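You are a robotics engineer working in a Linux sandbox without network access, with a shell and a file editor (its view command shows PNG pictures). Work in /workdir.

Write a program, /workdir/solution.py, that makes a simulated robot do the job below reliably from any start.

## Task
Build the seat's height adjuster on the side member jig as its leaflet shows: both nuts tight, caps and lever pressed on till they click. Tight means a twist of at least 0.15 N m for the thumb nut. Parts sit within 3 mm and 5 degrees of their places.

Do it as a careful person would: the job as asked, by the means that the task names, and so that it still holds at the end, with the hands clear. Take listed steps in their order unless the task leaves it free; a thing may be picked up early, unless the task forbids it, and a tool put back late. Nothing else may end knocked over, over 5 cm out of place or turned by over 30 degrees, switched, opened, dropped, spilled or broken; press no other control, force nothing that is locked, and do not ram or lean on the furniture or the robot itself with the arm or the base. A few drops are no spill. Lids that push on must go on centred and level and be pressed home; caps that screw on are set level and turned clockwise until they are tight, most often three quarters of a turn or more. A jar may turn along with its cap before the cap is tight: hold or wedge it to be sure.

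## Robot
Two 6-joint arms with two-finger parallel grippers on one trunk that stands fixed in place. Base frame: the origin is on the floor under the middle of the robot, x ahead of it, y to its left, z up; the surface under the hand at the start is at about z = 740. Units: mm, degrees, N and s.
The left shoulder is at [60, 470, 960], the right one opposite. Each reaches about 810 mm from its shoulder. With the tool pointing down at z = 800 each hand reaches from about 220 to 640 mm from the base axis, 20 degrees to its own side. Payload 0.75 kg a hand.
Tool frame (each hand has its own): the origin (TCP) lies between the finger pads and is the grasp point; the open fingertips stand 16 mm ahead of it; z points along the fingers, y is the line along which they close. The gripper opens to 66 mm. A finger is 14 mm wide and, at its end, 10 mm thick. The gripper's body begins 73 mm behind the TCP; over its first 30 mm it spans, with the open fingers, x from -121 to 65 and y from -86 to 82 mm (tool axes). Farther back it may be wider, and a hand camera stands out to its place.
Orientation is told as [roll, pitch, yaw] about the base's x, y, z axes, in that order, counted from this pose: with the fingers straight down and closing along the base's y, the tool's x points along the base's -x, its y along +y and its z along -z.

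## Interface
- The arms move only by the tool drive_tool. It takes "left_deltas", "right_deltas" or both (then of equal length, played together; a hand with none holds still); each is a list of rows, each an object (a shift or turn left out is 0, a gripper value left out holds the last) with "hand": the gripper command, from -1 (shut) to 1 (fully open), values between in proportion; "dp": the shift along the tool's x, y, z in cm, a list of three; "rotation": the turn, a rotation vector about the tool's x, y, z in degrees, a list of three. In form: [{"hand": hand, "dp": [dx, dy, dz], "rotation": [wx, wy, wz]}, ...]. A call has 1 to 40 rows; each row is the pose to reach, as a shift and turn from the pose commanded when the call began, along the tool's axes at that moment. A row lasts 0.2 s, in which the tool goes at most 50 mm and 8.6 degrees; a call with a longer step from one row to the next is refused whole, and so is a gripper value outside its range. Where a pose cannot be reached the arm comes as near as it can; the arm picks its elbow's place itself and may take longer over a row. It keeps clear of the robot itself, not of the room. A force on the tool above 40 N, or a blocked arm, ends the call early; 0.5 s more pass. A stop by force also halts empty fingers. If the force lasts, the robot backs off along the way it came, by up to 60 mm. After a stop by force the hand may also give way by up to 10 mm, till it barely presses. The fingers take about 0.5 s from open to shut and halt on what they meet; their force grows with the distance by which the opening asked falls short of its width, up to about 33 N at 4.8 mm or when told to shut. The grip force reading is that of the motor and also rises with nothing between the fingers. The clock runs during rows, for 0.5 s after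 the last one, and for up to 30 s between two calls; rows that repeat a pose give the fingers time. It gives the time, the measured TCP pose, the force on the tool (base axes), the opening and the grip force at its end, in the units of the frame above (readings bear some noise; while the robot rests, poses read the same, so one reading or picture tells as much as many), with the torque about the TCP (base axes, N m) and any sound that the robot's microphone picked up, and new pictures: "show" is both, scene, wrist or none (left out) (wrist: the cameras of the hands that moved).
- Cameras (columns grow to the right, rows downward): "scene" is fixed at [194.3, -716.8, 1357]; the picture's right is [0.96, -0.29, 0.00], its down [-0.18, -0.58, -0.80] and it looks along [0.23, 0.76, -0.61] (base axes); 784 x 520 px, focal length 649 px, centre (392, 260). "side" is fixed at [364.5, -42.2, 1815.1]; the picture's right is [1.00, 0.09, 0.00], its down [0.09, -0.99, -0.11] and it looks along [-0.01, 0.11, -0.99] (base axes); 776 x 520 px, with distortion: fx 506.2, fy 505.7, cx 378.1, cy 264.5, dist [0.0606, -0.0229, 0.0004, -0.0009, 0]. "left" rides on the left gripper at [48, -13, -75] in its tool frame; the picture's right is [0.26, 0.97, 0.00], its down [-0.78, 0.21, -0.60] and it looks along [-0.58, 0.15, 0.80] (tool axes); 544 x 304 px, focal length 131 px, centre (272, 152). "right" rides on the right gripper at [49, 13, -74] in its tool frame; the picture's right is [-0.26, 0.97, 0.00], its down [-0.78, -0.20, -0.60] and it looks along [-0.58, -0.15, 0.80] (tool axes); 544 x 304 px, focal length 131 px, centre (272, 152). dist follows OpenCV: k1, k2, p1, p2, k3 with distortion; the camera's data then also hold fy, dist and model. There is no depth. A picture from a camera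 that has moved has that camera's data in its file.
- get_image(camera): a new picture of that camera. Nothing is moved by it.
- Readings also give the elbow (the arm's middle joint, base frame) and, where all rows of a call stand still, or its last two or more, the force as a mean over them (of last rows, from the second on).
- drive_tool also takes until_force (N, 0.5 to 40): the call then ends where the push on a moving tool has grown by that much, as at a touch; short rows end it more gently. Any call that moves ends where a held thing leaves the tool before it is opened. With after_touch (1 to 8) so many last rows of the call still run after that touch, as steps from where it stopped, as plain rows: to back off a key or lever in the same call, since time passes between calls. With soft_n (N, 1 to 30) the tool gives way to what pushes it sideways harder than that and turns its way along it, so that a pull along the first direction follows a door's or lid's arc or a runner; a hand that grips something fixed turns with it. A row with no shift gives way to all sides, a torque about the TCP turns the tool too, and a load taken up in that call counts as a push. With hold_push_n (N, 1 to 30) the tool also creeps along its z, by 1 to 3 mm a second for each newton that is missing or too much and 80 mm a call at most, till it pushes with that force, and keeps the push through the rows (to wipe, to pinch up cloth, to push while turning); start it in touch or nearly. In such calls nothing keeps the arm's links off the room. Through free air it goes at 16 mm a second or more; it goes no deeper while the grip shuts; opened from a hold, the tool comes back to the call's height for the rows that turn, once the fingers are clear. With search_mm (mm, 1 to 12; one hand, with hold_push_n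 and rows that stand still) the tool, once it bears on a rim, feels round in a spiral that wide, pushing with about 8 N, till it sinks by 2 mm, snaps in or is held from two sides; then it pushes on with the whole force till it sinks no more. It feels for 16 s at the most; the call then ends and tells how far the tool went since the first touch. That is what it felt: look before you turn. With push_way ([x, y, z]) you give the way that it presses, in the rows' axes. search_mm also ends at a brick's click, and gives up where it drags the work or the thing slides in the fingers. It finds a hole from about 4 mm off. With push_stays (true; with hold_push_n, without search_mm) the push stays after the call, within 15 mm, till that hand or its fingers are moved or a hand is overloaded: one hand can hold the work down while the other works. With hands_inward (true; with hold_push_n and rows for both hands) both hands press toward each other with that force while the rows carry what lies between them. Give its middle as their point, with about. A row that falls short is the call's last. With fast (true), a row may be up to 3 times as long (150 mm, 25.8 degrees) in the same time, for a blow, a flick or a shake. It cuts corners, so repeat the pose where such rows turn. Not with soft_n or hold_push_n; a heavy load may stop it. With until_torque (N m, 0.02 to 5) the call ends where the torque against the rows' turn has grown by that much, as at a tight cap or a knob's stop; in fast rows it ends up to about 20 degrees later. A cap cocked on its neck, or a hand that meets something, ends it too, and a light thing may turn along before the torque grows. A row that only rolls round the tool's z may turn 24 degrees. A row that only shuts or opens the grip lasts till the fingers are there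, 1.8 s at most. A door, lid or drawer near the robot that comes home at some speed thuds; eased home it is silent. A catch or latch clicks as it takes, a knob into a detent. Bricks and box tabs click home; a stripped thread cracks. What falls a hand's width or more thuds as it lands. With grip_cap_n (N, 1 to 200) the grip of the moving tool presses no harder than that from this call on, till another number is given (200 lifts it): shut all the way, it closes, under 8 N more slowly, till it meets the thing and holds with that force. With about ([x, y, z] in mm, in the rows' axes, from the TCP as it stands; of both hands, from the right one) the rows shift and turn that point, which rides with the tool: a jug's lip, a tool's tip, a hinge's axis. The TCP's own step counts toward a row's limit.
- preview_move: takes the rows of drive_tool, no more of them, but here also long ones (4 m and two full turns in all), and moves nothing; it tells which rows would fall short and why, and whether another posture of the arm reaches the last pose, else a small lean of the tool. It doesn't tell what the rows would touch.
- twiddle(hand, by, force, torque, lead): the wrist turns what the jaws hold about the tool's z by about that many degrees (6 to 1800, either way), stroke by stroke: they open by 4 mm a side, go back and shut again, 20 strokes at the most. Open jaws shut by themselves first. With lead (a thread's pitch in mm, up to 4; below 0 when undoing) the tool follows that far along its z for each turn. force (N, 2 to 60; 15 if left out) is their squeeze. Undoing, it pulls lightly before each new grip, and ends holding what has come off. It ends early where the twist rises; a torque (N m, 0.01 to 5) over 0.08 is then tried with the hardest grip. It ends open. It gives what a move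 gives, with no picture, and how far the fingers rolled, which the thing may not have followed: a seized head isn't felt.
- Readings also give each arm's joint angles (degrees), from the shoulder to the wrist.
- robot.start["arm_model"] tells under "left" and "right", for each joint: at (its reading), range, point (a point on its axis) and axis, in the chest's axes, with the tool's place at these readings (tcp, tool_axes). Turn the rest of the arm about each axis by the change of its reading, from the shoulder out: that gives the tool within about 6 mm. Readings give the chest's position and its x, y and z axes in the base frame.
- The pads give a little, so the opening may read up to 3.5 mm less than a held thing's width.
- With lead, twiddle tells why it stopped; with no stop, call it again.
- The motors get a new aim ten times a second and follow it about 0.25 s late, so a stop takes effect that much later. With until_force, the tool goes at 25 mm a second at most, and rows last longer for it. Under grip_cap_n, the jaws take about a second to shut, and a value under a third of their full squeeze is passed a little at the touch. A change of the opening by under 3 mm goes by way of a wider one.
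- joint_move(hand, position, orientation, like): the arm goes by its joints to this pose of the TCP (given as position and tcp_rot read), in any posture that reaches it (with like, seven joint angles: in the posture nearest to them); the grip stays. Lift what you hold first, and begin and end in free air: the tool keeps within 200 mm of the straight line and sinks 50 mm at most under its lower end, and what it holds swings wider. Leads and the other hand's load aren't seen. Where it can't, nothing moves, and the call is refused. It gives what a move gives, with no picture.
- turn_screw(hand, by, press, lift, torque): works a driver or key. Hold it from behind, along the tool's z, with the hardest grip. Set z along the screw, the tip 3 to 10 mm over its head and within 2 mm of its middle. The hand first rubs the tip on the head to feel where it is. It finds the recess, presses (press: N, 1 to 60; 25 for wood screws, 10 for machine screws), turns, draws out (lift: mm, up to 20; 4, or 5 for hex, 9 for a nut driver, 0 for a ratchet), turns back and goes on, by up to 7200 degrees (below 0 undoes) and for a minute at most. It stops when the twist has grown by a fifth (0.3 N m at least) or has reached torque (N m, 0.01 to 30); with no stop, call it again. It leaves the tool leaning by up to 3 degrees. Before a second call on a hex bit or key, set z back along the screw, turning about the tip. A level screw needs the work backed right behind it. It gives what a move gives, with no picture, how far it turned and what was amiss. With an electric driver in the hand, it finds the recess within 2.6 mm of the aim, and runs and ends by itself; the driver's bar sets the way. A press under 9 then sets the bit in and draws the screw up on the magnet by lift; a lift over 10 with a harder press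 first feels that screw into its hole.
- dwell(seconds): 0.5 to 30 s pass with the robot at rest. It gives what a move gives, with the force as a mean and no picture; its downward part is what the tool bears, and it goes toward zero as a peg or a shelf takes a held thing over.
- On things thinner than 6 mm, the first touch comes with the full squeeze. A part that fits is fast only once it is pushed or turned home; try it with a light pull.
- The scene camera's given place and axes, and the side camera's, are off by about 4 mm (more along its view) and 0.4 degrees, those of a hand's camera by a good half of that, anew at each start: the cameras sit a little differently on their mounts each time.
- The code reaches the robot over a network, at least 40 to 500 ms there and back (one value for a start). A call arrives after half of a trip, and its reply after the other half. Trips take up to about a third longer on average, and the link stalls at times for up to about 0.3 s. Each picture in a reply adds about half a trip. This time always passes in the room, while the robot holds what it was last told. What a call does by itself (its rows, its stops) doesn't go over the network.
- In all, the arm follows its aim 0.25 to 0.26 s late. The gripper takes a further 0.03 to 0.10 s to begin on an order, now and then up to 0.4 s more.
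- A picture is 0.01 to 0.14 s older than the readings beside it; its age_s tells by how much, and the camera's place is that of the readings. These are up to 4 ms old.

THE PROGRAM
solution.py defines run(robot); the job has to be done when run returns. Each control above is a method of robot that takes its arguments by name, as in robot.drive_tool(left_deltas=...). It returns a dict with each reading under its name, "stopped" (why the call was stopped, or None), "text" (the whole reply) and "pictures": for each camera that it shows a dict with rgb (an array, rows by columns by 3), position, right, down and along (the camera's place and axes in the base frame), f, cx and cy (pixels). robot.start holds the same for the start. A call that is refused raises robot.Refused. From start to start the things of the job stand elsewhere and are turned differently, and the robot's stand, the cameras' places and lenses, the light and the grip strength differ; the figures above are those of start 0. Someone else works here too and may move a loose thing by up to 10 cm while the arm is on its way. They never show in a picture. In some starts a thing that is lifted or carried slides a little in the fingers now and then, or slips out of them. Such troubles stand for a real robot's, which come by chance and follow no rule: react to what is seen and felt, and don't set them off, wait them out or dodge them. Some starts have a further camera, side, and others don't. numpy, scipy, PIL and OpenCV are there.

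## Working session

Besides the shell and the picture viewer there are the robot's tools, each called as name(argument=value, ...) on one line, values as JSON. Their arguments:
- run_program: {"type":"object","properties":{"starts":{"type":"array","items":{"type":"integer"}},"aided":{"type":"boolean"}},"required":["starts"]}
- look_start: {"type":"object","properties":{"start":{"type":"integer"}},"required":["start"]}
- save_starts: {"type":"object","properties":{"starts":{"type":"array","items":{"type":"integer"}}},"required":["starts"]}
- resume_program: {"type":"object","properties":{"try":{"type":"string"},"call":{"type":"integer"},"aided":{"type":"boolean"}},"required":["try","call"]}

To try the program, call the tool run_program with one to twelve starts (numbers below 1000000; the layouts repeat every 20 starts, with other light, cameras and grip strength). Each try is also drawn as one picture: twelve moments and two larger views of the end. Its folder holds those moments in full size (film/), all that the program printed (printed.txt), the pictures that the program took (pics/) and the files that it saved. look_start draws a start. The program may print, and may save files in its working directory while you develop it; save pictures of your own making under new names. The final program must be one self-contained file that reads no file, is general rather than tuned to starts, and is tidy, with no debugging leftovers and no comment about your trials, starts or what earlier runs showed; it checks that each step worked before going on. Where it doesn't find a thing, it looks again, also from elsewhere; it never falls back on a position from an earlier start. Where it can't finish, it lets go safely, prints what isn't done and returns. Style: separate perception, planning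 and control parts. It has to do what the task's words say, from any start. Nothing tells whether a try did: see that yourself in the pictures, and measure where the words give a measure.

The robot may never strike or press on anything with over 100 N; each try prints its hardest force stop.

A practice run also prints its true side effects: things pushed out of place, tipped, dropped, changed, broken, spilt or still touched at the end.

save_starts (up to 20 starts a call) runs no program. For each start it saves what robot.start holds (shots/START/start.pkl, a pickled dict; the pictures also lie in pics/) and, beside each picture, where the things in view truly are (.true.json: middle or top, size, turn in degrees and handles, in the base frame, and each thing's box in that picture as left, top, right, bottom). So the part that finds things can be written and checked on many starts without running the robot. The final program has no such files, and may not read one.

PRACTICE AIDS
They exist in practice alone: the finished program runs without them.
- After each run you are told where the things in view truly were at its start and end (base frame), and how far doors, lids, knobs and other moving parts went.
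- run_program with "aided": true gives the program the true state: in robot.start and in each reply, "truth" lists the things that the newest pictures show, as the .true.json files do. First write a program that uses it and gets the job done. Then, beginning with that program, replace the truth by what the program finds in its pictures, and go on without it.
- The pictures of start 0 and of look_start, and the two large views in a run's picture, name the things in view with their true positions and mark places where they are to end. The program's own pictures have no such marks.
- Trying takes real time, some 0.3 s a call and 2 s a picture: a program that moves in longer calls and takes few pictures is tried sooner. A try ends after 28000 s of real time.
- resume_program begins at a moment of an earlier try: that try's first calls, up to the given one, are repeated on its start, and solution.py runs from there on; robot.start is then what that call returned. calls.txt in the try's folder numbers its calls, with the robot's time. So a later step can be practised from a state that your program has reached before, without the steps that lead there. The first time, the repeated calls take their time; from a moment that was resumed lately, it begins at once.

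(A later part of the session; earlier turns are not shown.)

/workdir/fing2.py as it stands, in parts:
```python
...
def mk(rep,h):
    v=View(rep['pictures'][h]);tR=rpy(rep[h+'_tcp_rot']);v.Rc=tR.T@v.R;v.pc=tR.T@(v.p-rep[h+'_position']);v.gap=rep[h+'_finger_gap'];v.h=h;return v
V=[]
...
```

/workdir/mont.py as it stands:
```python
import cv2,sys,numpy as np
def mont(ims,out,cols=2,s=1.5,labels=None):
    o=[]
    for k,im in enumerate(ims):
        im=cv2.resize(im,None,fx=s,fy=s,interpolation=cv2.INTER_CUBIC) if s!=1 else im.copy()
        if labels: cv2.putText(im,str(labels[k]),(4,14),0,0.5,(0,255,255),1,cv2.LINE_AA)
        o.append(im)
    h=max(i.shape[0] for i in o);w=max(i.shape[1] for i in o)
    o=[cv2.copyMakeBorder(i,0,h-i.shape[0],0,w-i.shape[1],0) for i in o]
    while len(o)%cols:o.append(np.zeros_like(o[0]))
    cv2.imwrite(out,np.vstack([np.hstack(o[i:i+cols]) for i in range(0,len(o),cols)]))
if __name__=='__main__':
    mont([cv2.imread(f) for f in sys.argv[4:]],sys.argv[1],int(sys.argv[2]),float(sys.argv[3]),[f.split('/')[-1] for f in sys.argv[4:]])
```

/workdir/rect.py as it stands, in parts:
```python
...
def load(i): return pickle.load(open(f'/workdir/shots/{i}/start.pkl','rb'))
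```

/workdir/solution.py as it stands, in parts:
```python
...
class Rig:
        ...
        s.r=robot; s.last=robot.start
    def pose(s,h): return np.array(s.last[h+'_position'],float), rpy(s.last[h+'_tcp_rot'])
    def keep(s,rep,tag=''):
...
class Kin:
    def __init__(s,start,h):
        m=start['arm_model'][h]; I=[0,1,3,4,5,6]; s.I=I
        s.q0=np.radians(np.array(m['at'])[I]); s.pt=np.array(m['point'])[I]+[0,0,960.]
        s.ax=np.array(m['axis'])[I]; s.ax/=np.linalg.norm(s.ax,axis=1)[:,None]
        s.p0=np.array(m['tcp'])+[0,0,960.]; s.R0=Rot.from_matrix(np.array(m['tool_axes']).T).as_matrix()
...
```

```bash
cd /workdir/src && cat > s0_common.py <<'E'
"""Builds the seat height adjuster on the side member jig, as its leaflet shows.

Perception  finds the jig and the parts in the hand cameras' pictures, and calibrates the
            arms against the jig.
Planning    chooses the hand, the grasp and the way for each part.
Control     moves the soft arms and works the grippers.
The job     takes the leaflet's steps in their order and checks each one.

Lengths are in mm and angles in radians. A pose is a 4 x 4 matrix; a twist is a shift followed
by a rotation vector.
"""
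from dataclasses import dataclass, field

import cv2
import numpy as np
from scipy.spatial.transform import Rotation

DEG = np.pi / 180
SIDES = ("left", "right")
TABLE_Z = 740.0
TOOL_DOWN = np.diag([-1.0, 1.0, -1.0])


class Trouble(Exception):
    """A step did not work as planned."""


# ======================================================================================
# Geometry
# ======================================================================================

def turn(vector):
    return cv2.Rodrigues(np.asarray(vector, float))[0]


def pose(position=(0, 0, 0), axes=np.eye(3)):
    matrix = np.eye(4)
    matrix[:3, :3], matrix[:3, 3] = axes, position
    return matrix


def level_pose(x, y, z, yaw=0.0):
    return pose((x, y, z), turn((0, 0, yaw)))


def inverse(matrix):
    return pose(-matrix[:3, :3].T @ matrix[:3, 3], matrix[:3, :3].T)


def carry(matrix, points):
    return np.asarray(points, float) @ matrix[:3, :3].T + matrix[:3, 3]


def raised(matrix, height):
    return pose((0, 0, height)) @ matrix


def twisted(matrix, twist):
    """The pose after a twist along its own axes."""
    return matrix @ pose(twist[:3], turn(twist[3:]))


def twist_between(first, second):
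    step = inverse(first) @ second
    return np.r_[step[:3, 3], Rotation.from_matrix(step[:3, :3]).as_rotvec()]


def adjoint(matrix):
    """Maps twists from the frame of a pose to the frame that the pose is given in."""
    axes = matrix[:3, :3]
    return np.block([[axes, np.cross(matrix[:3, 3], axes.T).T], [np.zeros((3, 3)), axes]])


def yaw_of(matrix):
    return np.arctan2(matrix[1, 0], matrix[0, 0])


def wrapped(angle):
    return (angle + np.pi) % (2 * np.pi) - np.pi


def unit(vectors):
    return vectors / (np.linalg.norm(vectors, axis=-1, keepdims=True) + 1e-12)


def spread(shift, angle):
    """Covariance of a twist from its standard deviations in mm and degrees."""
    return np.diag(np.r_[np.ones(3) * shift, np.ones(3) * np.asarray(angle) * DEG] ** 2)


def read_pose(reply, side):
    axes = Rotation.from_euler("xyz", reply[side + "_tcp_rot"], degrees=True).as_matrix()
    return pose(reply[side + "_position"], axes @ TOOL_DOWN)


class Kinematics:
    """An arm with a ball wrist. Joints: waist, shoulder, elbow, forearm, pitch, roll."""

    def __init__(self, start, side):
        model = start["arm_model"][side]
        points = np.array(model["point"]) + np.round(start["chest position"])
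        self.shoulder = points[1]
        self.upper_arm = np.linalg.norm(points[3] - points[1])
        self.forearm = np.linalg.norm(points[5] - points[3])
        self.hand = np.linalg.norm(np.subtract(model["tcp"], model["point"][5]))

    def frames(self, joints):
        """The tool's pose, and the twist that each joint gives, in the base frame."""
        axes, point, twists = np.eye(3), self.shoulder, []
        lengths = (0, self.upper_arm, self.forearm, 0, self.hand, 0)
        for angle, axis, length in zip(joints, (2, 1, 1, 2, 1, 2), lengths):
            twists.append((point, axes[:, axis]))
            axes = axes @ turn(np.eye(3)[axis] * angle)
            point = point + length * axes[:, 2]
        points, directions = np.swapaxes(twists, 0, 1)
        return pose(point, axes), np.vstack([np.cross(points, directions).T, directions.T])

    def tool(self, joints):
        return self.frames(joints)[0]

    def wrist(self, tool):
        """From the shoulder to the wrist."""
        return tool[:3, 3] - self.hand * tool[:3, 2] - self.shoulder

    def joints(self, tool):
        """The elbow-up posture for a pose; beyond its reach the arm is stretched toward it."""
        x, y, z = wrist = self.wrist(tool)
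        a, b, span = self.upper_arm, self.forearm, np.linalg.norm(wrist)
        waist, slope = np.arctan2(y, x), np.arctan2(np.hypot(x, y), z)
        upper = slope - np.arccos(min(1, (a * a + span * span - b * b) / (2 * a * span)))
        lower = slope + np.arccos(min(1, (b * b + span * span - a * a) / (2 * b * span)))
        rest = turn((0, -lower, 0)) @ turn((0, 0, -waist)) @ tool[:3, :3]
        return np.array([waist, upper, lower - upper, np.arctan2(rest[1, 2], rest[0, 2]),
                         np.arccos(np.clip(rest[2, 2], -1, 1)),
                         np.arctan2(rest[2, 1], -rest[2, 0])])

    def leverage(self, joints):
        """The wrist's distance ahead of the shoulder and of the elbow, in half metres."""
        outer = self.forearm * np.sin(joints[1] + joints[2])
        return np.array([outer + self.upper_arm * np.sin(joints[1]), outer]) / 500
E
cat > s1_shapes.py <<'E'


# ======================================================================================
# Perception: shapes of the jig, the parts and the fingers
# ======================================================================================

def disc(x, y, radius, first=0, last=360):
    angles = np.linspace(first, last, 48, endpoint=last - first < 360) * DEG
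    return np.c_[x + radius * np.cos(angles), y + radius * np.sin(angles)]


def box(x0, x1, y0, y1):
    return np.array([(x0, y0), (x1, y0), (x1, y1), (x0, y1)], float)


def along_outline(outline, spacing):
    """Evenly spaced points on a closed outline, and its direction at each."""
    sides = np.roll(outline, -1, axis=0) - outline
    ends = np.r_[0, np.cumsum(np.linalg.norm(sides, axis=1))]
    count = max(8, int(ends[-1] / spacing))
    places = (np.arange(count) + 0.5) * ends[-1] / count
    index = np.searchsorted(ends, places) - 1
    directions = unit(sides[index])
    return outline[index] + directions * (places - ends[index])[:, None], directions


class Shape:
    """Flat-topped layers on a common foot: a height map, and points on the edges to look for.

    A layer is (outline, top, edges); a later one replaces the earlier ones where it lies.
    edges names the ends of its wall that show in a picture: "rim", "foot" or both.
    """
    CELL = 0.25

    def __init__(self, layers, spacing=2.0):
        outlines = np.vstack([layer[0] for layer in layers])
        self.corner = outlines.min(0) - 2
        size = np.ceil((outlines.max(0) + 2 - self.corner) / self.CELL).astype(int)
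        self.heights = np.zeros(size[::-1], np.float32)
        for outline, top, _ in layers:
            cells = np.round((outline - self.corner) / self.CELL * 16).astype(np.int32)
            cv2.fillPoly(self.heights, [cells], float(top), shift=4)
        self.core = cv2.erode(self.heights, np.ones((5, 5)))
        self.top = float(self.heights.max())
        points, directions = [], []
        for outline, _, edges in layers:
            places, ways = along_outline(np.asarray(outline, float), spacing)
            beside = [self.height_at(places + step * ways[:, ::-1] * (1, -1))
                      for step in (-0.4, 0.4)]
            low, high = np.sort(beside, axis=0)
            wall = high > low + 0.1
            for name, level in (("rim", high), ("foot", low)):
                if name in edges:
                    points.append(np.c_[places, level][wall])
                    directions.append(np.c_[ways, 0 * level][wall])
        self.points, self.directions = np.vstack(points), np.vstack(directions)

    def height_at(self, places, heights=None):
        cells = np.round((places[..., :2] - self.corner) / self.CELL).astype(int)
        rows, columns = self.heights.shape
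        heights = self.heights if heights is None else heights
        return heights[cells[..., 1].clip(0, rows - 1), cells[..., 0].clip(0, columns - 1)]

    def hides(self, points, eye):
        """Which points lie behind the shape as seen from the eye, all in the shape's frame."""
        levels = np.arange(0.5, self.top, 1.0)
        share = (levels - points[:, 2:]) / np.maximum(eye[2] - points[:, 2:], 1)
        places = points[:, None] + share[..., None] * (eye - points)[:, None]
        return ((self.height_at(places, self.core) > levels) & (share > 0)).any(1)


# The jig's frame: origin on the table under its middle, x away from the rail, y to the front pivot.
BASE_TOP = 10.0
MEMBER_TOP = BASE_TOP + 16
PIN_TOP = MEMBER_TOP + 20
STUD_TOP = MEMBER_TOP + 40
REAR_PIN, FRONT_PIN = (30, -85), (30, 115)
REAR_RAIL_PIN, FRONT_RAIL_PIN = (-65, -115), (-65, 85)
STUDS = ((66, -6), (-6, -6))
MEMBER_OUTLINE = np.array([
    (8.7, 145.9), (4.3, 60.5), (-23.7, 20.4), (-23.7, -41.3), (-2.2, -71.0), (-2.0, -129.7),
    (61.2, -129.6), (83.7, -60.4), (83.7, 30.8), (66.0, 70.4), (57.5, 146.1)])


def jig_shape():
    layers = [(box(-89.5, 89.5, -149.6, 149.6), BASE_TOP, "rim"),
              (box(-79.8, -50.3, -145.1, 139.9), MEMBER_TOP - 0.4, "rim"),
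              (MEMBER_OUTLINE, MEMBER_TOP - 0.2, "rim"),
              (disc(35.8, 61.9, 10.9), BASE_TOP, "rim"),
              (disc(45.9, -112.1, 5.9), BASE_TOP, "rim")]
    layers += [(disc(x, y, 4.7), BASE_TOP + 0.55, "rim") for x in (-32, 82) for y in (-140, 140)]
    layers += [(box(-69, -61, y - 2.5, y + 2.5), MEMBER_TOP - 0.2, "rim")
               for y in range(-85, 48, 11)]
    for pin in (REAR_RAIL_PIN, FRONT_RAIL_PIN):
        layers += [(disc(*pin, 11.7), MEMBER_TOP + 2, "rim"), (disc(*pin, 8), MEMBER_TOP + 9, "")]
    for pin in (REAR_PIN, FRONT_PIN, REAR_RAIL_PIN, FRONT_RAIL_PIN):
        layers += [(disc(*pin, 5), PIN_TOP - 2, ""), (disc(*pin, 3.3), PIN_TOP, "rim")]
    for stud in STUDS:
        layers += [(disc(*stud, 4), STUD_TOP - 1, ""), (disc(*stud, 2.9), STUD_TOP, "rim")]
    return Shape(layers, spacing=3.5)


JIG = jig_shape()
FINGERTIP_Z = 17.5
CAMERA_PLACE = {"left": (47.65, -12.6, -74.25), "right": (47.65, 12.6, -74.25)}


class Fingers:
    """The fingers at one opening, in the tool's frame: their outline's edges, and their bulk."""

    def __init__(self, gap):
        face = gap / 2 + 0.16
        tip, heel = (7.78, face, FINGERTIP_Z), (-1.82, face, FINGERTIP_Z)
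        back = (7.78, face + 2.33, FINGERTIP_Z)
        lines = ((tip, heel, 5, 0.8), (heel, (-18.09, face + 4.33, -30), 16, 0.8),
                 (back, (15.64, face + 17.81, -20), 12, 0.55))
        points = np.vstack([np.add(a, np.subtract(b, a) * np.linspace(1 / n, end, n)[:, None])
                            for a, b, n, end in lines])
        ways = np.vstack([np.tile(unit(np.subtract(b, a)), (n, 1)) for a, b, n, _ in lines])
        self.points = np.vstack([points, points * (1, -1, 1)])
        self.directions = np.vstack([ways, ways * (1, -1, 1)])
        blade = np.array([tip, heel, back, (-29, face + 7, -60), (22, face + 3, -40),
                          (21, face + 28, -45), (-29, face + 28, -60)])
        drum = np.array([(x, face + y, z) for y in (3, 46) for x, z in
                         ((31, -45), (25, -36), (5, -36), (-60, -73), (30, -66))])
        self.hulls = [hull * (1, sign, 1) for hull in (blade, drum) for sign in (1, -1)]

    def hides(self, points, eye):
        return np.zeros(len(points), bool)
E
cat > s2_vision.py <<'E'


# ======================================================================================
# Perception: pictures, and fitting shapes to them
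# ======================================================================================

@dataclass
class Fit:
    """A shape's pose in a camera's frame, and what the picture's edges say of it."""
    pose: np.ndarray
    seen: int = 0
    agreement: float = 0.0
    information: np.ndarray = field(default_factory=lambda: np.zeros((6, 6)))
    pull: np.ndarray = field(default_factory=lambda: np.zeros(6))


class View:
    """A hand camera's picture, with the joints that were read beside it."""
    EDGE_NOISE = 0.6

    def __init__(self, picture, side, joints, gap):
        self.rgb, self.side, self.joints, self.gap = picture["rgb"], side, joints, gap
        self.focal = picture["f"]
        self.centre = np.array([picture["cx"], picture["cy"]]) - 0.5
        red, green, blue = np.moveaxis(self.rgb.astype(np.float32), 2, 0)
        self.channels = np.dstack([0.3 * red + 0.59 * green + 0.11 * blue,
                                   0.7 * (red - green), 0.5 * (blue - green)])
        self.covered = np.zeros(self.rgb.shape[:2], np.uint8)
        self.camera = None

    def pixels(self, points):
        return self.focal * points[..., :2] / np.maximum(points[..., 2:], 3) + self.centre

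    def cover_fingers(self, mount):
        for hull in Fingers(self.gap).hulls:
            corners = np.round(self.pixels(carry(inverse(mount), hull))).astype(np.int32)
            cv2.fillConvexPoly(self.covered, cv2.convexHull(corners), 1)
        self.covered = cv2.dilate(self.covered, np.ones((5, 5)))

    def shows(self, points):
        """Which points of the camera's frame lie in the picture and beside the fingers."""
        size = np.array(self.covered.shape[::-1])
        places = np.round(self.pixels(points)).astype(int)
        inside = (points[..., 2] > 10) & ((places > 2) & (places < size - 3)).all(-1)
        places = places.clip(0, size - 1)
        return inside & (self.covered[places[..., 1], places[..., 0]] == 0)

    def nearest_edges(self, places, normals, reach):
        """The way along each normal to the likeliest edge, and whether there is one."""
        steps = np.arange(-reach - 1, reach + 1.01, 0.5)
        profile = 0
        for aside in (-1, 0, 1):
            line = (places + aside * normals[:, ::-1] * (-1, 1))[:, None]
            line = (line + normals[:, None] * steps[:, None]).astype(np.float32)
            profile = profile + cv2.remap(self.channels, line[..., 0], line[..., 1],
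                                          cv2.INTER_CUBIC, borderMode=cv2.BORDER_REPLICATE) / 3
        slope = np.linalg.norm(profile[:, 2:] - profile[:, :-2], axis=2)
        before, here, after, steps = slope[:, :-2], slope[:, 1:-1], slope[:, 2:], steps[2:-2]
        score = np.minimum(here, 40) ** 0.7 * np.exp(-0.5 * (steps / (0.6 * reach)) ** 2)
        score *= (here >= after) & (here > before) & (here > 4)
        best = (np.arange(len(places)), score.argmax(1))
        bend = np.minimum(before[best] - 2 * here[best] + after[best], -1e-6)
        return steps[best[1]] + 0.25 * (before[best] - after[best]) / bend, score[best] > 0

    def visible(self, shape, at, others=()):
        points = carry(at, shape.points)
        keep = self.shows(points)
        for other, other_at in [(shape, at), *others]:
            back = inverse(other_at)
            keep[keep] = ~other.hides(carry(back, points[keep]), back[:3, 3])
        return keep

    def fit(self, shape, expected, covariance, reaches=(4, 3, 2, 1.5), others=(), first=None):
        """Moves a shape from its expected pose onto the edges; others may hide it."""
        at, prior = expected if first is None else first, np.linalg.inv(covariance)
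        for reach in reaches:
            keep = self.visible(shape, at, others)
            if keep.sum() < 8:
                return Fit(expected)
            points = shape.points[keep]
            places = self.pixels(carry(at, points))
            ways = unit(self.pixels(carry(at, points + 0.1 * shape.directions[keep])) - places)
            normals = ways[:, ::-1] * (1, -1)
            distances, found = self.nearest_edges(places, normals, reach)
            goals = (places * normals).sum(1) + distances
            for softness in (0.6, 0.35, 0.25, 0.25):
                seen = carry(at, points)
                flat = seen[:, :2] / seen[:, 2:]
                misses = goals - ((self.focal * flat + self.centre) * normals).sum(1)
                slopes = np.c_[normals, -(flat * normals).sum(1)] * self.focal / seen[:, 2:]
                slopes = slopes @ at[:3, :3]
                slopes = np.c_[slopes, np.cross(points, slopes)]
                weights = found / (self.EDGE_NOISE * (1 + (misses / (softness * reach)) ** 2)) ** 2
                information = slopes.T @ (slopes * weights[:, None])
                pull = slopes.T @ (weights * misses)
                step = np.linalg.solve(information + prior,
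                                       pull - prior @ twist_between(expected, at))
                at = twisted(at, step)
        agreement = (found & (abs(misses) < 0.7)).mean()
        return Fit(at, len(points), agreement, information, pull - information @ step)


class Calibration:
    """How the arms and their cameras truly stand, and where the jig is, from all views so far.

    For each arm: six joint offsets, the sag of shoulder and elbow, and the twist of the camera
    on its mount. For the jig: x, y, z and yaw.
    """
    ARM_SPREAD = np.r_[np.full(6, 2 * DEG), 0.7 * DEG, 1.0 * DEG, [2.0] * 3, [0.25 * DEG] * 3]
    ARM_USUAL = np.r_[np.zeros(6), 1.0 * DEG, -1.0 * DEG, np.zeros(6)]
    JIG_SPREAD = np.array([200, 200, 10, 10 * DEG])
    UNMODELLED = spread(0.25, 0.07)

    def __init__(self, start, kinematics):
        self.kinematics = kinematics
        self.usual = np.r_[self.ARM_USUAL, self.ARM_USUAL, 390, 0, TABLE_Z, 0]
        self.prior = np.diag(np.r_[self.ARM_SPREAD, self.ARM_SPREAD, self.JIG_SPREAD] ** -2.0)
        self.values, self.covariance = self.usual.copy(), np.linalg.inv(self.prior)
        self.sightings, self.mounts = [], {}
        for side in SIDES:
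            picture = start["pictures"][side]
            axes = np.transpose([picture[name] for name in ("right", "down", "along")])
            axes = Rotation.from_matrix(read_pose(start, side)[:3, :3].T @ axes).as_matrix()
            self.mounts[side] = pose(CAMERA_PLACE[side], axes)

    @staticmethod
    def span(side):
        first = 14 * SIDES.index(side)
        return slice(first, first + 14)

    @property
    def jig(self):
        return level_pose(*self.values[-4:])

    def mount(self, side):
        return twisted(self.mounts[side], self.values[self.span(side)][8:])

    def true_joints(self, side, joints):
        values = self.values[self.span(side)]
        sag = values[6:8] * self.kinematics[side].leverage(joints)
        return joints + values[:6] + np.r_[0, sag, 0, 0, 0]

    def tool(self, side, joints):
        """Where the tool truly is at these readings."""
        return self.kinematics[side].tool(self.true_joints(side, joints))

    def readings(self, side, tool):
        """The joint readings at which the tool truly has this pose."""
        wanted = joints = self.kinematics[side].joints(tool)
        for _ in range(3):
            joints = joints + wanted - self.true_joints(side, joints)
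        return joints

    def predict(self, side, joints=None):
        """The jig's pose in the camera (without joints: the tool's), and its slopes."""
        mount, slopes = self.mount(side), np.zeros((6, len(self.values)))
        arm, at = slopes[:, self.span(side)], inverse(mount)
        if joints is not None:
            kinematics, jig = self.kinematics[side], self.jig
            tool, twists = kinematics.frames(self.true_joints(side, joints))
            at = inverse(tool @ mount) @ jig
            arm[:, :6] = -adjoint(inverse(jig)) @ twists
            arm[:, 6:8] = arm[:, 1:3] * kinematics.leverage(joints)
            slopes[:3, -4:-1], slopes[5, -1] = jig[:3, :3].T, 1
        arm[:, 8:] = -adjoint(inverse(at))
        return at, slopes

    def wobble(self, side, at):
        """What the model misses in one view, as a covariance of the twist of a thing seen."""
        into = adjoint(inverse(self.mount(side) @ at))
        return into @ self.UNMODELLED @ into.T

    def expect(self, side, joints=None):
        at, slopes = self.predict(side, joints)
        return at, slopes @ self.covariance @ slopes.T + self.wobble(side, at)

    def add(self, side, joints, fit):
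        blur = np.eye(6) + fit.information @ self.wobble(side, fit.pose)
        self.sightings.append((side, joints, fit.pose, np.linalg.solve(blur, fit.information),
                               np.linalg.solve(blur, fit.pull)))
        for _ in range(3 if len(self.sightings) < 16 else 1):
            information, pull = self.prior.copy(), self.prior @ (self.usual - self.values)
            for side, joints, seen, weight, own_pull in self.sightings:
                at, slopes = self.predict(side, joints)
                miss = twist_between(at, seen)
                trust = 1 / (1 + miss @ weight @ miss / 40) if len(self.sightings) > 16 else 1
                information += trust * slopes.T @ weight @ slopes
                pull += trust * slopes.T @ (weight @ miss + own_pull)
            self.covariance = np.linalg.inv(information)
            self.values = self.values + self.covariance @ pull
E
cd /workdir && cat > build.py <<'E'
import sys,glob
def core(upto='9'): return ''.join(open(f).read() for f in sorted(glob.glob('/workdir/src/s*.py')) if f.split('/')[-1][1]<=upto)
if __name__=='__main__':
    open('/workdir/core.py','w').write(core())
    open('/workdir/solution.py','w').write(core()+''.join('\n\n'+open(f).read() for f in sys.argv[1:]))
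E
cat > dv.py <<'E'
# offline helpers
import build,pickle,sys
open('/workdir/core.py','w').write(build.core())
from core import *
from mont import mont
np.set_printoptions(precision=2,suppress=True,linewidth=200)
def shot(s): return pickle.load(open(f'/workdir/shots/{s}/start.pkl','rb'))
def mkview(rep,h,K): return View(rep['pictures'][h],h,K[h].joints(read_pose(rep,h)),rep[h+'_finger_gap'])
def draw(v,items=(),s=3,crop=None,cover=False,gamma=1):
    im=(255*(v.rgb[:,:,::-1]/255.)**gamma).astype(np.uint8)
    if cover: im=im.copy(); im[v.covered>0,0]=150
    im=cv2.resize(im,None,fx=s,fy=s,interpolation=cv2.INTER_CUBIC)
    for i,(sh,at,*o) in enumerate(items):
        P=carry(at,sh.points[v.visible(sh,at,*o)])
        for u in v.pixels(P): cv2.circle(im,tuple(np.round(((u+.5)*s-.5)*16).astype(int).tolist()),14,[(0,255,255),(255,0,255),(255,255,0)][i%3],-1,cv2.LINE_AA,4)
    return im if crop is None else im[int(max(0,crop[1])*s):int(crop[3]*s),int(max(0,crop[0])*s):int(crop[2]*s)]
E
cat > t1.py <<'E'
from dv import *
import time
L=pickle.load(open('runs/004_start0/log.pkl','rb'));L3=pickle.load(open('runs/003_start0/log.pkl','rb'));st=L[0]
K={h:Kinematics(st,h) for h in SIDES};C=Calibration(st,K)
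for h in SIDES: print(np.degrees(K[h].joints(read_pose(st,h))),st[h+'_joint angles'],twist_between(K[h].tool(K[h].joints(read_pose(st,h))),read_pose(st,h)))
for rep in (L3[6],L3[17]):
    v=mkview(rep,'left',K);at,cov=C.expect('left');f=v.fit(Fingers(v.gap),at,cov,(8,6,4,3,2,1.5));C.add('left',None,f);print(f.seen,f.agreement,C.values[8:14])
ims=[]
for rep in (L3[6],L3[18],L3[20],L3[21]):
    v=mkview(rep,'left',K);v.cover_fingers(C.mount('left'));ims.append(draw(v,s=1.5,cover=True,gamma=.6))
mont(ims,'v/a.png',2,1)
C.values[-4:-2]=370,60
for k in list(range(38,81))+list(range(4,38,3)):
    if not L[k].get('pictures'): continue
    t=time.time();v=mkview(L[k],'left',K);v.cover_fingers(C.mount('left'));at,cov=C.expect('left',v.joints)
    f=v.fit(JIG,at,cov,(14,14,10,8,5,3,2,1.5) if len(C.sightings)<8 else (4,3,2,1.5))
    d=twist_between(inverse(C.mount('left')@at),inverse(C.mount('left')@f.pose))
    if f.agreement>.5:C.add('left',v.joints,f)
    print(k,f.seen,round(f.agreement,2),d[:3],np.degrees(d[3:]),'%.2f'%(time.time()-t))
print(np.degrees(C.values[:8]),C.values[8:11],C.values[-4:],np.sqrt(np.diag(C.covariance))[-4:])
E
python3 t1.py
```

```text
[-23.27  22.35  71.03  -0.14  87.22 -23.16] [23.3, 11.1, 0.0, 82.3, 0.1, 87.3, 23.2] [-0.  0.  0.  0. -0. -0.]
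[55.09 44.09 36.92  0.07 99.77 55.  ] [55.1, 32.9, 0.0, 48.1, 0.1, 99.9, 54.9] [ 0. -0. -0. -0. -0.  0.]
66 1.0 [-1.18  2.24  1.98 -0.   -0.    0.  ]
66 0.9696969696969697 [-1.17  2.3   2.02 -0.   -0.    0.  ]
38 607 0.9 [ -1.56   4.46 -10.36] [ 0.84  2.25 -1.44] 0.18
39 316 0.89 [-0.79  0.    0.46] [-0.02  0.12 -0.02] 0.12
40 540 0.95 [0.03 0.55 0.29] [ 0.06  0.14 -0.26] 0.16
41 209 0.94 [-0.34  0.16  0.1 ] [0.02 0.02 0.  ] 0.12
42 455 0.93 [0.28 0.37 0.17] [ 0.08  0.03 -0.07] 0.17
43 399 0.94 [ 1.53  1.1  -0.41] [ 0.06 -0.02  0.02] 0.15
44 588 0.93 [-0.1  -0.12  0.09] [-0.06 -0.07 -0.09] 0.10
45 450 0.92 [-0.35  0.08 -0.21] [0.1  0.03 0.04] 0.12
46 533 0.94 [0.32 0.22 0.21] [-0.04 -0.02 -0.03] 0.11
47 409 0.94 [0.07 0.22 0.04] [0.03 0.04 0.  ] 0.10
48 366 0.94 [0.32 0.05 0.4 ] [-0.02  0.   -0.03] 0.10
49 309 0.96 [-0.23  0.32 -0.35] [-0.02 -0.04  0.03] 0.10
50 399 0.95 [-0.13  0.27  0.11] [-0.    0.   -0.02] 0.12
51 382 0.91 [-0.03  0.13 -0.2 ] [ 0.05 -0.06 -0.04] 0.08
52 495 0.94 [0.2  0.31 0.14] [-0.02  0.05  0.  ] 0.08
53 432 0.93 [ 0.49 -0.03 -0.16] [-0.05 -0.1  -0.02] 0.08
54 423 0.95 [0.03 0.1  0.16] [-0.05 -0.02 -0.02] 0.08
55 431 0.95 [-0.06  0.22 -0.06] [-0.01 -0.   -0.01] 0.08
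56 500 0.96 [-0.15  0.17  0.21] [-0.11 -0.02  0.  ] 0.09
57 464 0.96 [ 0.01  0.09 -0.32] [-0.03  0.01 -0.03] 0.09
58 599 0.99 [-0.02 -0.04  0.07] [ 0.06 -0.    0.05] 0.10
59 451 0.98 [ 0.14 -0.27 -0.22] [-0.06  0.   -0.05] 0.10
60 547 0.98 [-0.04 -0.17  0.12] [0.01 0.04 0.03] 0.10
61 530 0.97 [-0.2   0.07  0.17] [0.03 0.04 0.02] 0.11
62 603 0.96 [-0.08  0.17  0.18] [0.03 0.01 0.01] 0.10
63 419 0.9 [-0.18  0.2   0.12] [-0.07 -0.04 -0.  ] 0.09
64 549 0.98 [0.05 0.1  0.03] [-0.02 -0.05  0.04] 0.11
65 110 0.96 [-0.12 -0.02  0.1 ] [-0.01 -0.   -0.02] 0.08
66 292 0.87 [0.02 0.17 0.04] [ 0.   -0.01 -0.03] 0.09
67 503 0.97 [-0.01 -0.12 -0.07] [-0.02  0.05  0.05] 0.10
68 538 0.94 [-0.06  0.01  0.25] [ 0.04  0.04 -0.03] 0.12
69 542 0.89 [-0.16 -0.03 -0.21] [-0.04  0.03  0.03] 0.11
70 645 0.99 [-0.06  0.11 -0.1 ] [ 0.01 -0.05  0.04] 0.11
71 146 0.97 [-0.02  0.08  0.01] [-0.01  0.03  0.05] 0.09
72 374 0.96 [-0.09  0.22  0.22] [-0.01 -0.01  0.01] 0.10
73 141 1.0 [-0.1  -0.13  0.06] [ 0.01 -0.02 -0.03] 0.10
74 71 0.72 [ 0.11 -0.05 -0.02] [0.01 0.02 0.03] 0.10
75 192 0.94 [-0.16  0.16  0.06] [-0.   -0.02 -0.02] 0.09
76 266 0.9 [-0.08  0.3   0.14] [-0.04 -0.05 -0.01] 0.11
77 464 0.94 [ 0.05  0.26 -0.02] [-0.04 -0.04 -0.03] 0.10
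78 605 0.95 [-0.09 -0.03 -0.01] [-0.06 -0.01 -0.04] 0.12
79 519 0.93 [-0.27 -0.13 -0.  ] [-0.04  0.02  0.03] 0.11
80 591 0.95 [-0.02  0.18 -0.2 ] [-0.04  0.01  0.  ] 0.12
4 633 0.96 [-0.08  0.04 -0.07] [-0.01 -0.   -0.07] 0.13
7 635 0.98 [ 0.06 -0.09  0.1 ] [-0.01 -0.01 -0.01] 0.12
10 649 0.97 [-0.01 -0.15  0.17] [-0.02 -0.06 -0.02] 0.13
13 661 0.99 [ 0.12 -0.24  0.19] [-0.01 -0.03 -0.02] 0.13
16 630 0.98 [ 0.26 -0.03  0.01] [-0.03  0.01  0.03] 0.13
19 613 0.97 [-0.02  0.03 -0.08] [ 0.    0.01 -0.09] 0.13
22 573 0.96 [-0.07 -0.16 -0.08] [ 0.03  0.02 -0.06] 0.13
25 521 0.96 [-0.01  0.01  0.1 ] [-0.02  0.04 -0.09] 0.13
28 449 0.94 [-0.01 -0.01  0.02] [-0.01  0.02 -0.04] 0.12
31 507 0.97 [-0.19 -0.13  0.07] [ 0.02  0.01 -0.07] 0.13
34 573 0.97 [ 0.02  0.12 -0.04] [-0.04  0.04 -0.07] 0.14
37 484 0.91 [0.24 0.28 0.41] [ 0.01 -0.06  0.01] 0.14
[ 0.03 -0.89  1.16 -2.62  0.99 -0.81  0.45 -1.27] [-1.08  2.17  1.86] [358.46  54.63 739.77  -0.01] [14.16 10.18  0.88  0.03]
```

View /workdir/v/a.png

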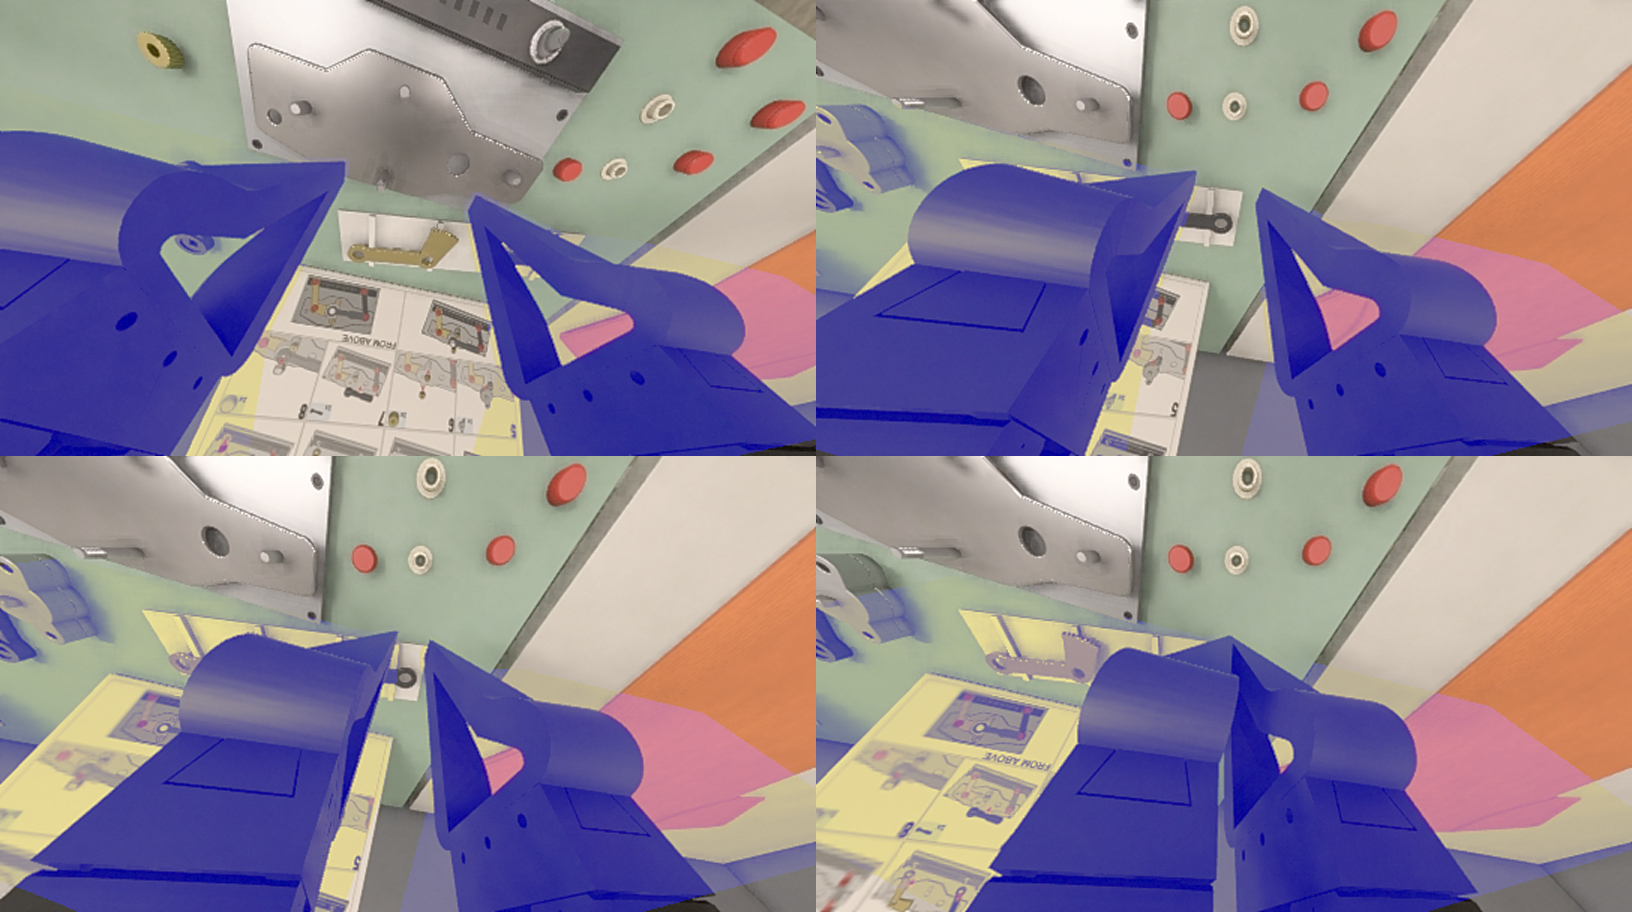

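```bash
cd /workdir && python3 - <<'E'
s=open('src/s1_shapes.py').read()
s=s.replace("for y in (3, 46) for x, z in\n                         ((31, -45), (25, -36), (5, -36), (-60, -73), (30, -66))])","for y in (4, 42) for x, z in\n                         ((24, -48), (19, -40), (5, -38), (-45, -70), (24, -66))])")
s=s.replace("(22, face + 3, -40),\n                          (21, face + 28, -45), (-29, face + 28, -60)])","(20, face + 4, -40),\n                          (20, face + 27, -42), (-29, face + 28, -60)])")
open('src/s1_shapes.py','w').write(s)
E
cat > t2.py <<'E'
from dv import *
L3=pickle.load(open('runs/003_start0/log.pkl','rb'));st=L3[0]
K={h:Kinematics(st,h) for h in SIDES};C=Calibration(st,K)
v=mkview(L3[6],'left',K);at,cov=C.expect('left');f=v.fit(Fingers(v.gap),at,cov,(8,6,4,3,2,1.5));C.add('left',None,f)
ims=[]
for rep in (L3[6],L3[18],L3[20],L3[21]):
    v=mkview(rep,'left',K);v.cover_fingers(C.mount('left'));ims.append(draw(v,s=1.2,cover=True,gamma=.6))
mont(ims,'v/a.png',2,1)
for s in range(20):
    st=shot(s);K={h:Kinematics(st,h) for h in SIDES};C=Calibration(st,K);o=[]
    for h in SIDES:
        v=mkview(st,h,K);at,cov=C.expect(h);f=v.fit(Fingers(v.gap),at,cov,(8,6,4,3,2,1.5))
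        im=v.rgb[:150].reshape(-1,3).astype(float)+4;l=np.log(im);g=2*l[:,1]-l[:,0]-l[:,2]
        m=(g>.2)&(im[:,1]>60);o+=[round(f.agreement,2),np.median(im[m],0),round(m.mean(),2),np.percentile(g[m],[10,50,90]),np.percentile(g[(g<.2)&(im[:,1]>60)],[10,50,90])]
    print(s,*o)
E
python3 t2.py
```

```text
0 0.95 [129. 142. 116.] 0.29 [0.27 0.3  0.34] [-0.14 -0.02  0.03] 1.0 [158. 173. 143.] 0.39 [0.24 0.27 0.33] [-0.05 -0.    0.1 ]
1 1.0 [180. 211. 179.] 0.3 [0.29 0.32 0.35] [-0.07  0.04  0.15] 1.0 [181. 219. 193.] 0.41 [0.26 0.32 0.34] [0.01 0.12 0.15]
2 1.0 [158. 193. 175.] 0.37 [0.27 0.3  0.32] [-0.13  0.01  0.12] 1.0 [124. 153. 141.] 0.38 [0.25 0.28 0.32] [-0.03  0.01  0.1 ]
3 1.0 [134. 169. 153.] 0.29 [0.3  0.32 0.35] [-0.11  0.04  0.15] 0.98 [143. 172. 151.] 0.33 [0.28 0.32 0.34] [0.   0.11 0.14]
4 1.0 [131. 157. 134.] 0.26 [0.29 0.33 0.37] [-0.09  0.04  0.13] 0.95 [158. 193. 168.] 0.36 [0.31 0.34 0.38] [0.03 0.14 0.16]
5 1.0 [110. 132. 121.] 0.28 [0.24 0.26 0.29] [-0.19 -0.04  0.07] 0.97 [143. 179. 166.] 0.39 [0.26 0.3  0.34] [-0.03  0.    0.12]
6 0.98 [126. 157. 149.] 0.31 [0.26 0.28 0.31] [-0.18 -0.03  0.08] 1.0 [133. 162. 150.] 0.4 [0.24 0.27 0.31] [-0.06 -0.01  0.09]
7 1.0 [184. 215. 189.] 0.27 [0.25 0.28 0.3 ] [-0.06 -0.01  0.11] 1.0 [185. 222. 199.] 0.34 [0.23 0.27 0.3 ] [-0.04  0.07  0.11]
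8 1.0 [138. 168. 143.] 0.38 [0.32 0.36 0.39] [-0.08  0.06  0.16] 1.0 [164. 202. 175.] 0.5 [0.31 0.35 0.38] [0.02 0.07 0.17]
9 1.0 [186. 211. 189.] 0.31 [0.22 0.24 0.26] [-0.14 -0.06  0.04] 0.95 [168. 191. 165.] 0.4 [0.24 0.27 0.3 ] [-0.04  0.07  0.1 ]
10 1.0 [154. 174. 152.] 0.32 [0.23 0.26 0.28] [-0.17 -0.04  0.08] 1.0 [150. 175. 154.] 0.46 [0.25 0.28 0.33] [-0.04  0.02  0.11]
11 1.0 [128. 158. 138.] 0.29 [0.3  0.34 0.38] [-0.1   0.04  0.14] 0.98 [146. 180. 158.] 0.3 [0.29 0.34 0.37] [0.   0.12 0.16]
12 1.0 [176. 213. 186.] 0.31 [0.29 0.33 0.35] [-0.07  0.03  0.12] 0.71 [163. 198. 176.] 0.41 [0.28 0.32 0.34] [0.01 0.12 0.14]
13 0.98 [156. 189. 166.] 0.31 [0.29 0.32 0.34] [-0.05  0.02  0.1 ] 1.0 [179. 174. 135.] 0.38 [0.2  0.22 0.24] [-0.1   0.01  0.19]
14 0.98 [149. 179. 155.] 0.28 [0.3  0.33 0.37] [-0.07  0.03  0.15] 1.0 [133. 162. 143.] 0.33 [0.28 0.32 0.35] [-0.01  0.1   0.13]
15 1.0 [144. 164. 140.] 0.33 [0.26 0.29 0.32] [-0.14 -0.01  0.09] 1.0 [162. 193. 172.] 0.21 [0.28 0.31 0.34] [-0.02  0.08  0.14]
16 1.0 [141. 166. 144.] 0.29 [0.28 0.3  0.33] [-0.13  0.02  0.13] 1.0 [135. 158. 136.] 0.19 [0.27 0.31 0.33] [-0.02  0.08  0.14]
17 1.0 [180. 199. 167.] 0.27 [0.24 0.28 0.31] [-0.11 -0.03  0.06] 1.0 [143. 154. 126.] 0.4 [0.25 0.28 0.32] [-0.06  0.    0.1 ]
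18 1.0 [172. 207. 179.] 0.31 [0.3  0.33 0.35] [-0.08  0.06  0.16] 1.0 [177. 206. 182.] 0.36 [0.25 0.28 0.31] [-0.03  0.08  0.1 ]
19 0.98 [143. 166. 143.] 0.29 [0.27 0.3  0.33] [-0.09 -0.02  0.11] 1.0 [161. 182. 155.] 0.4 [0.25 0.28 0.32] [-0.06  0.01  0.1 ]
```

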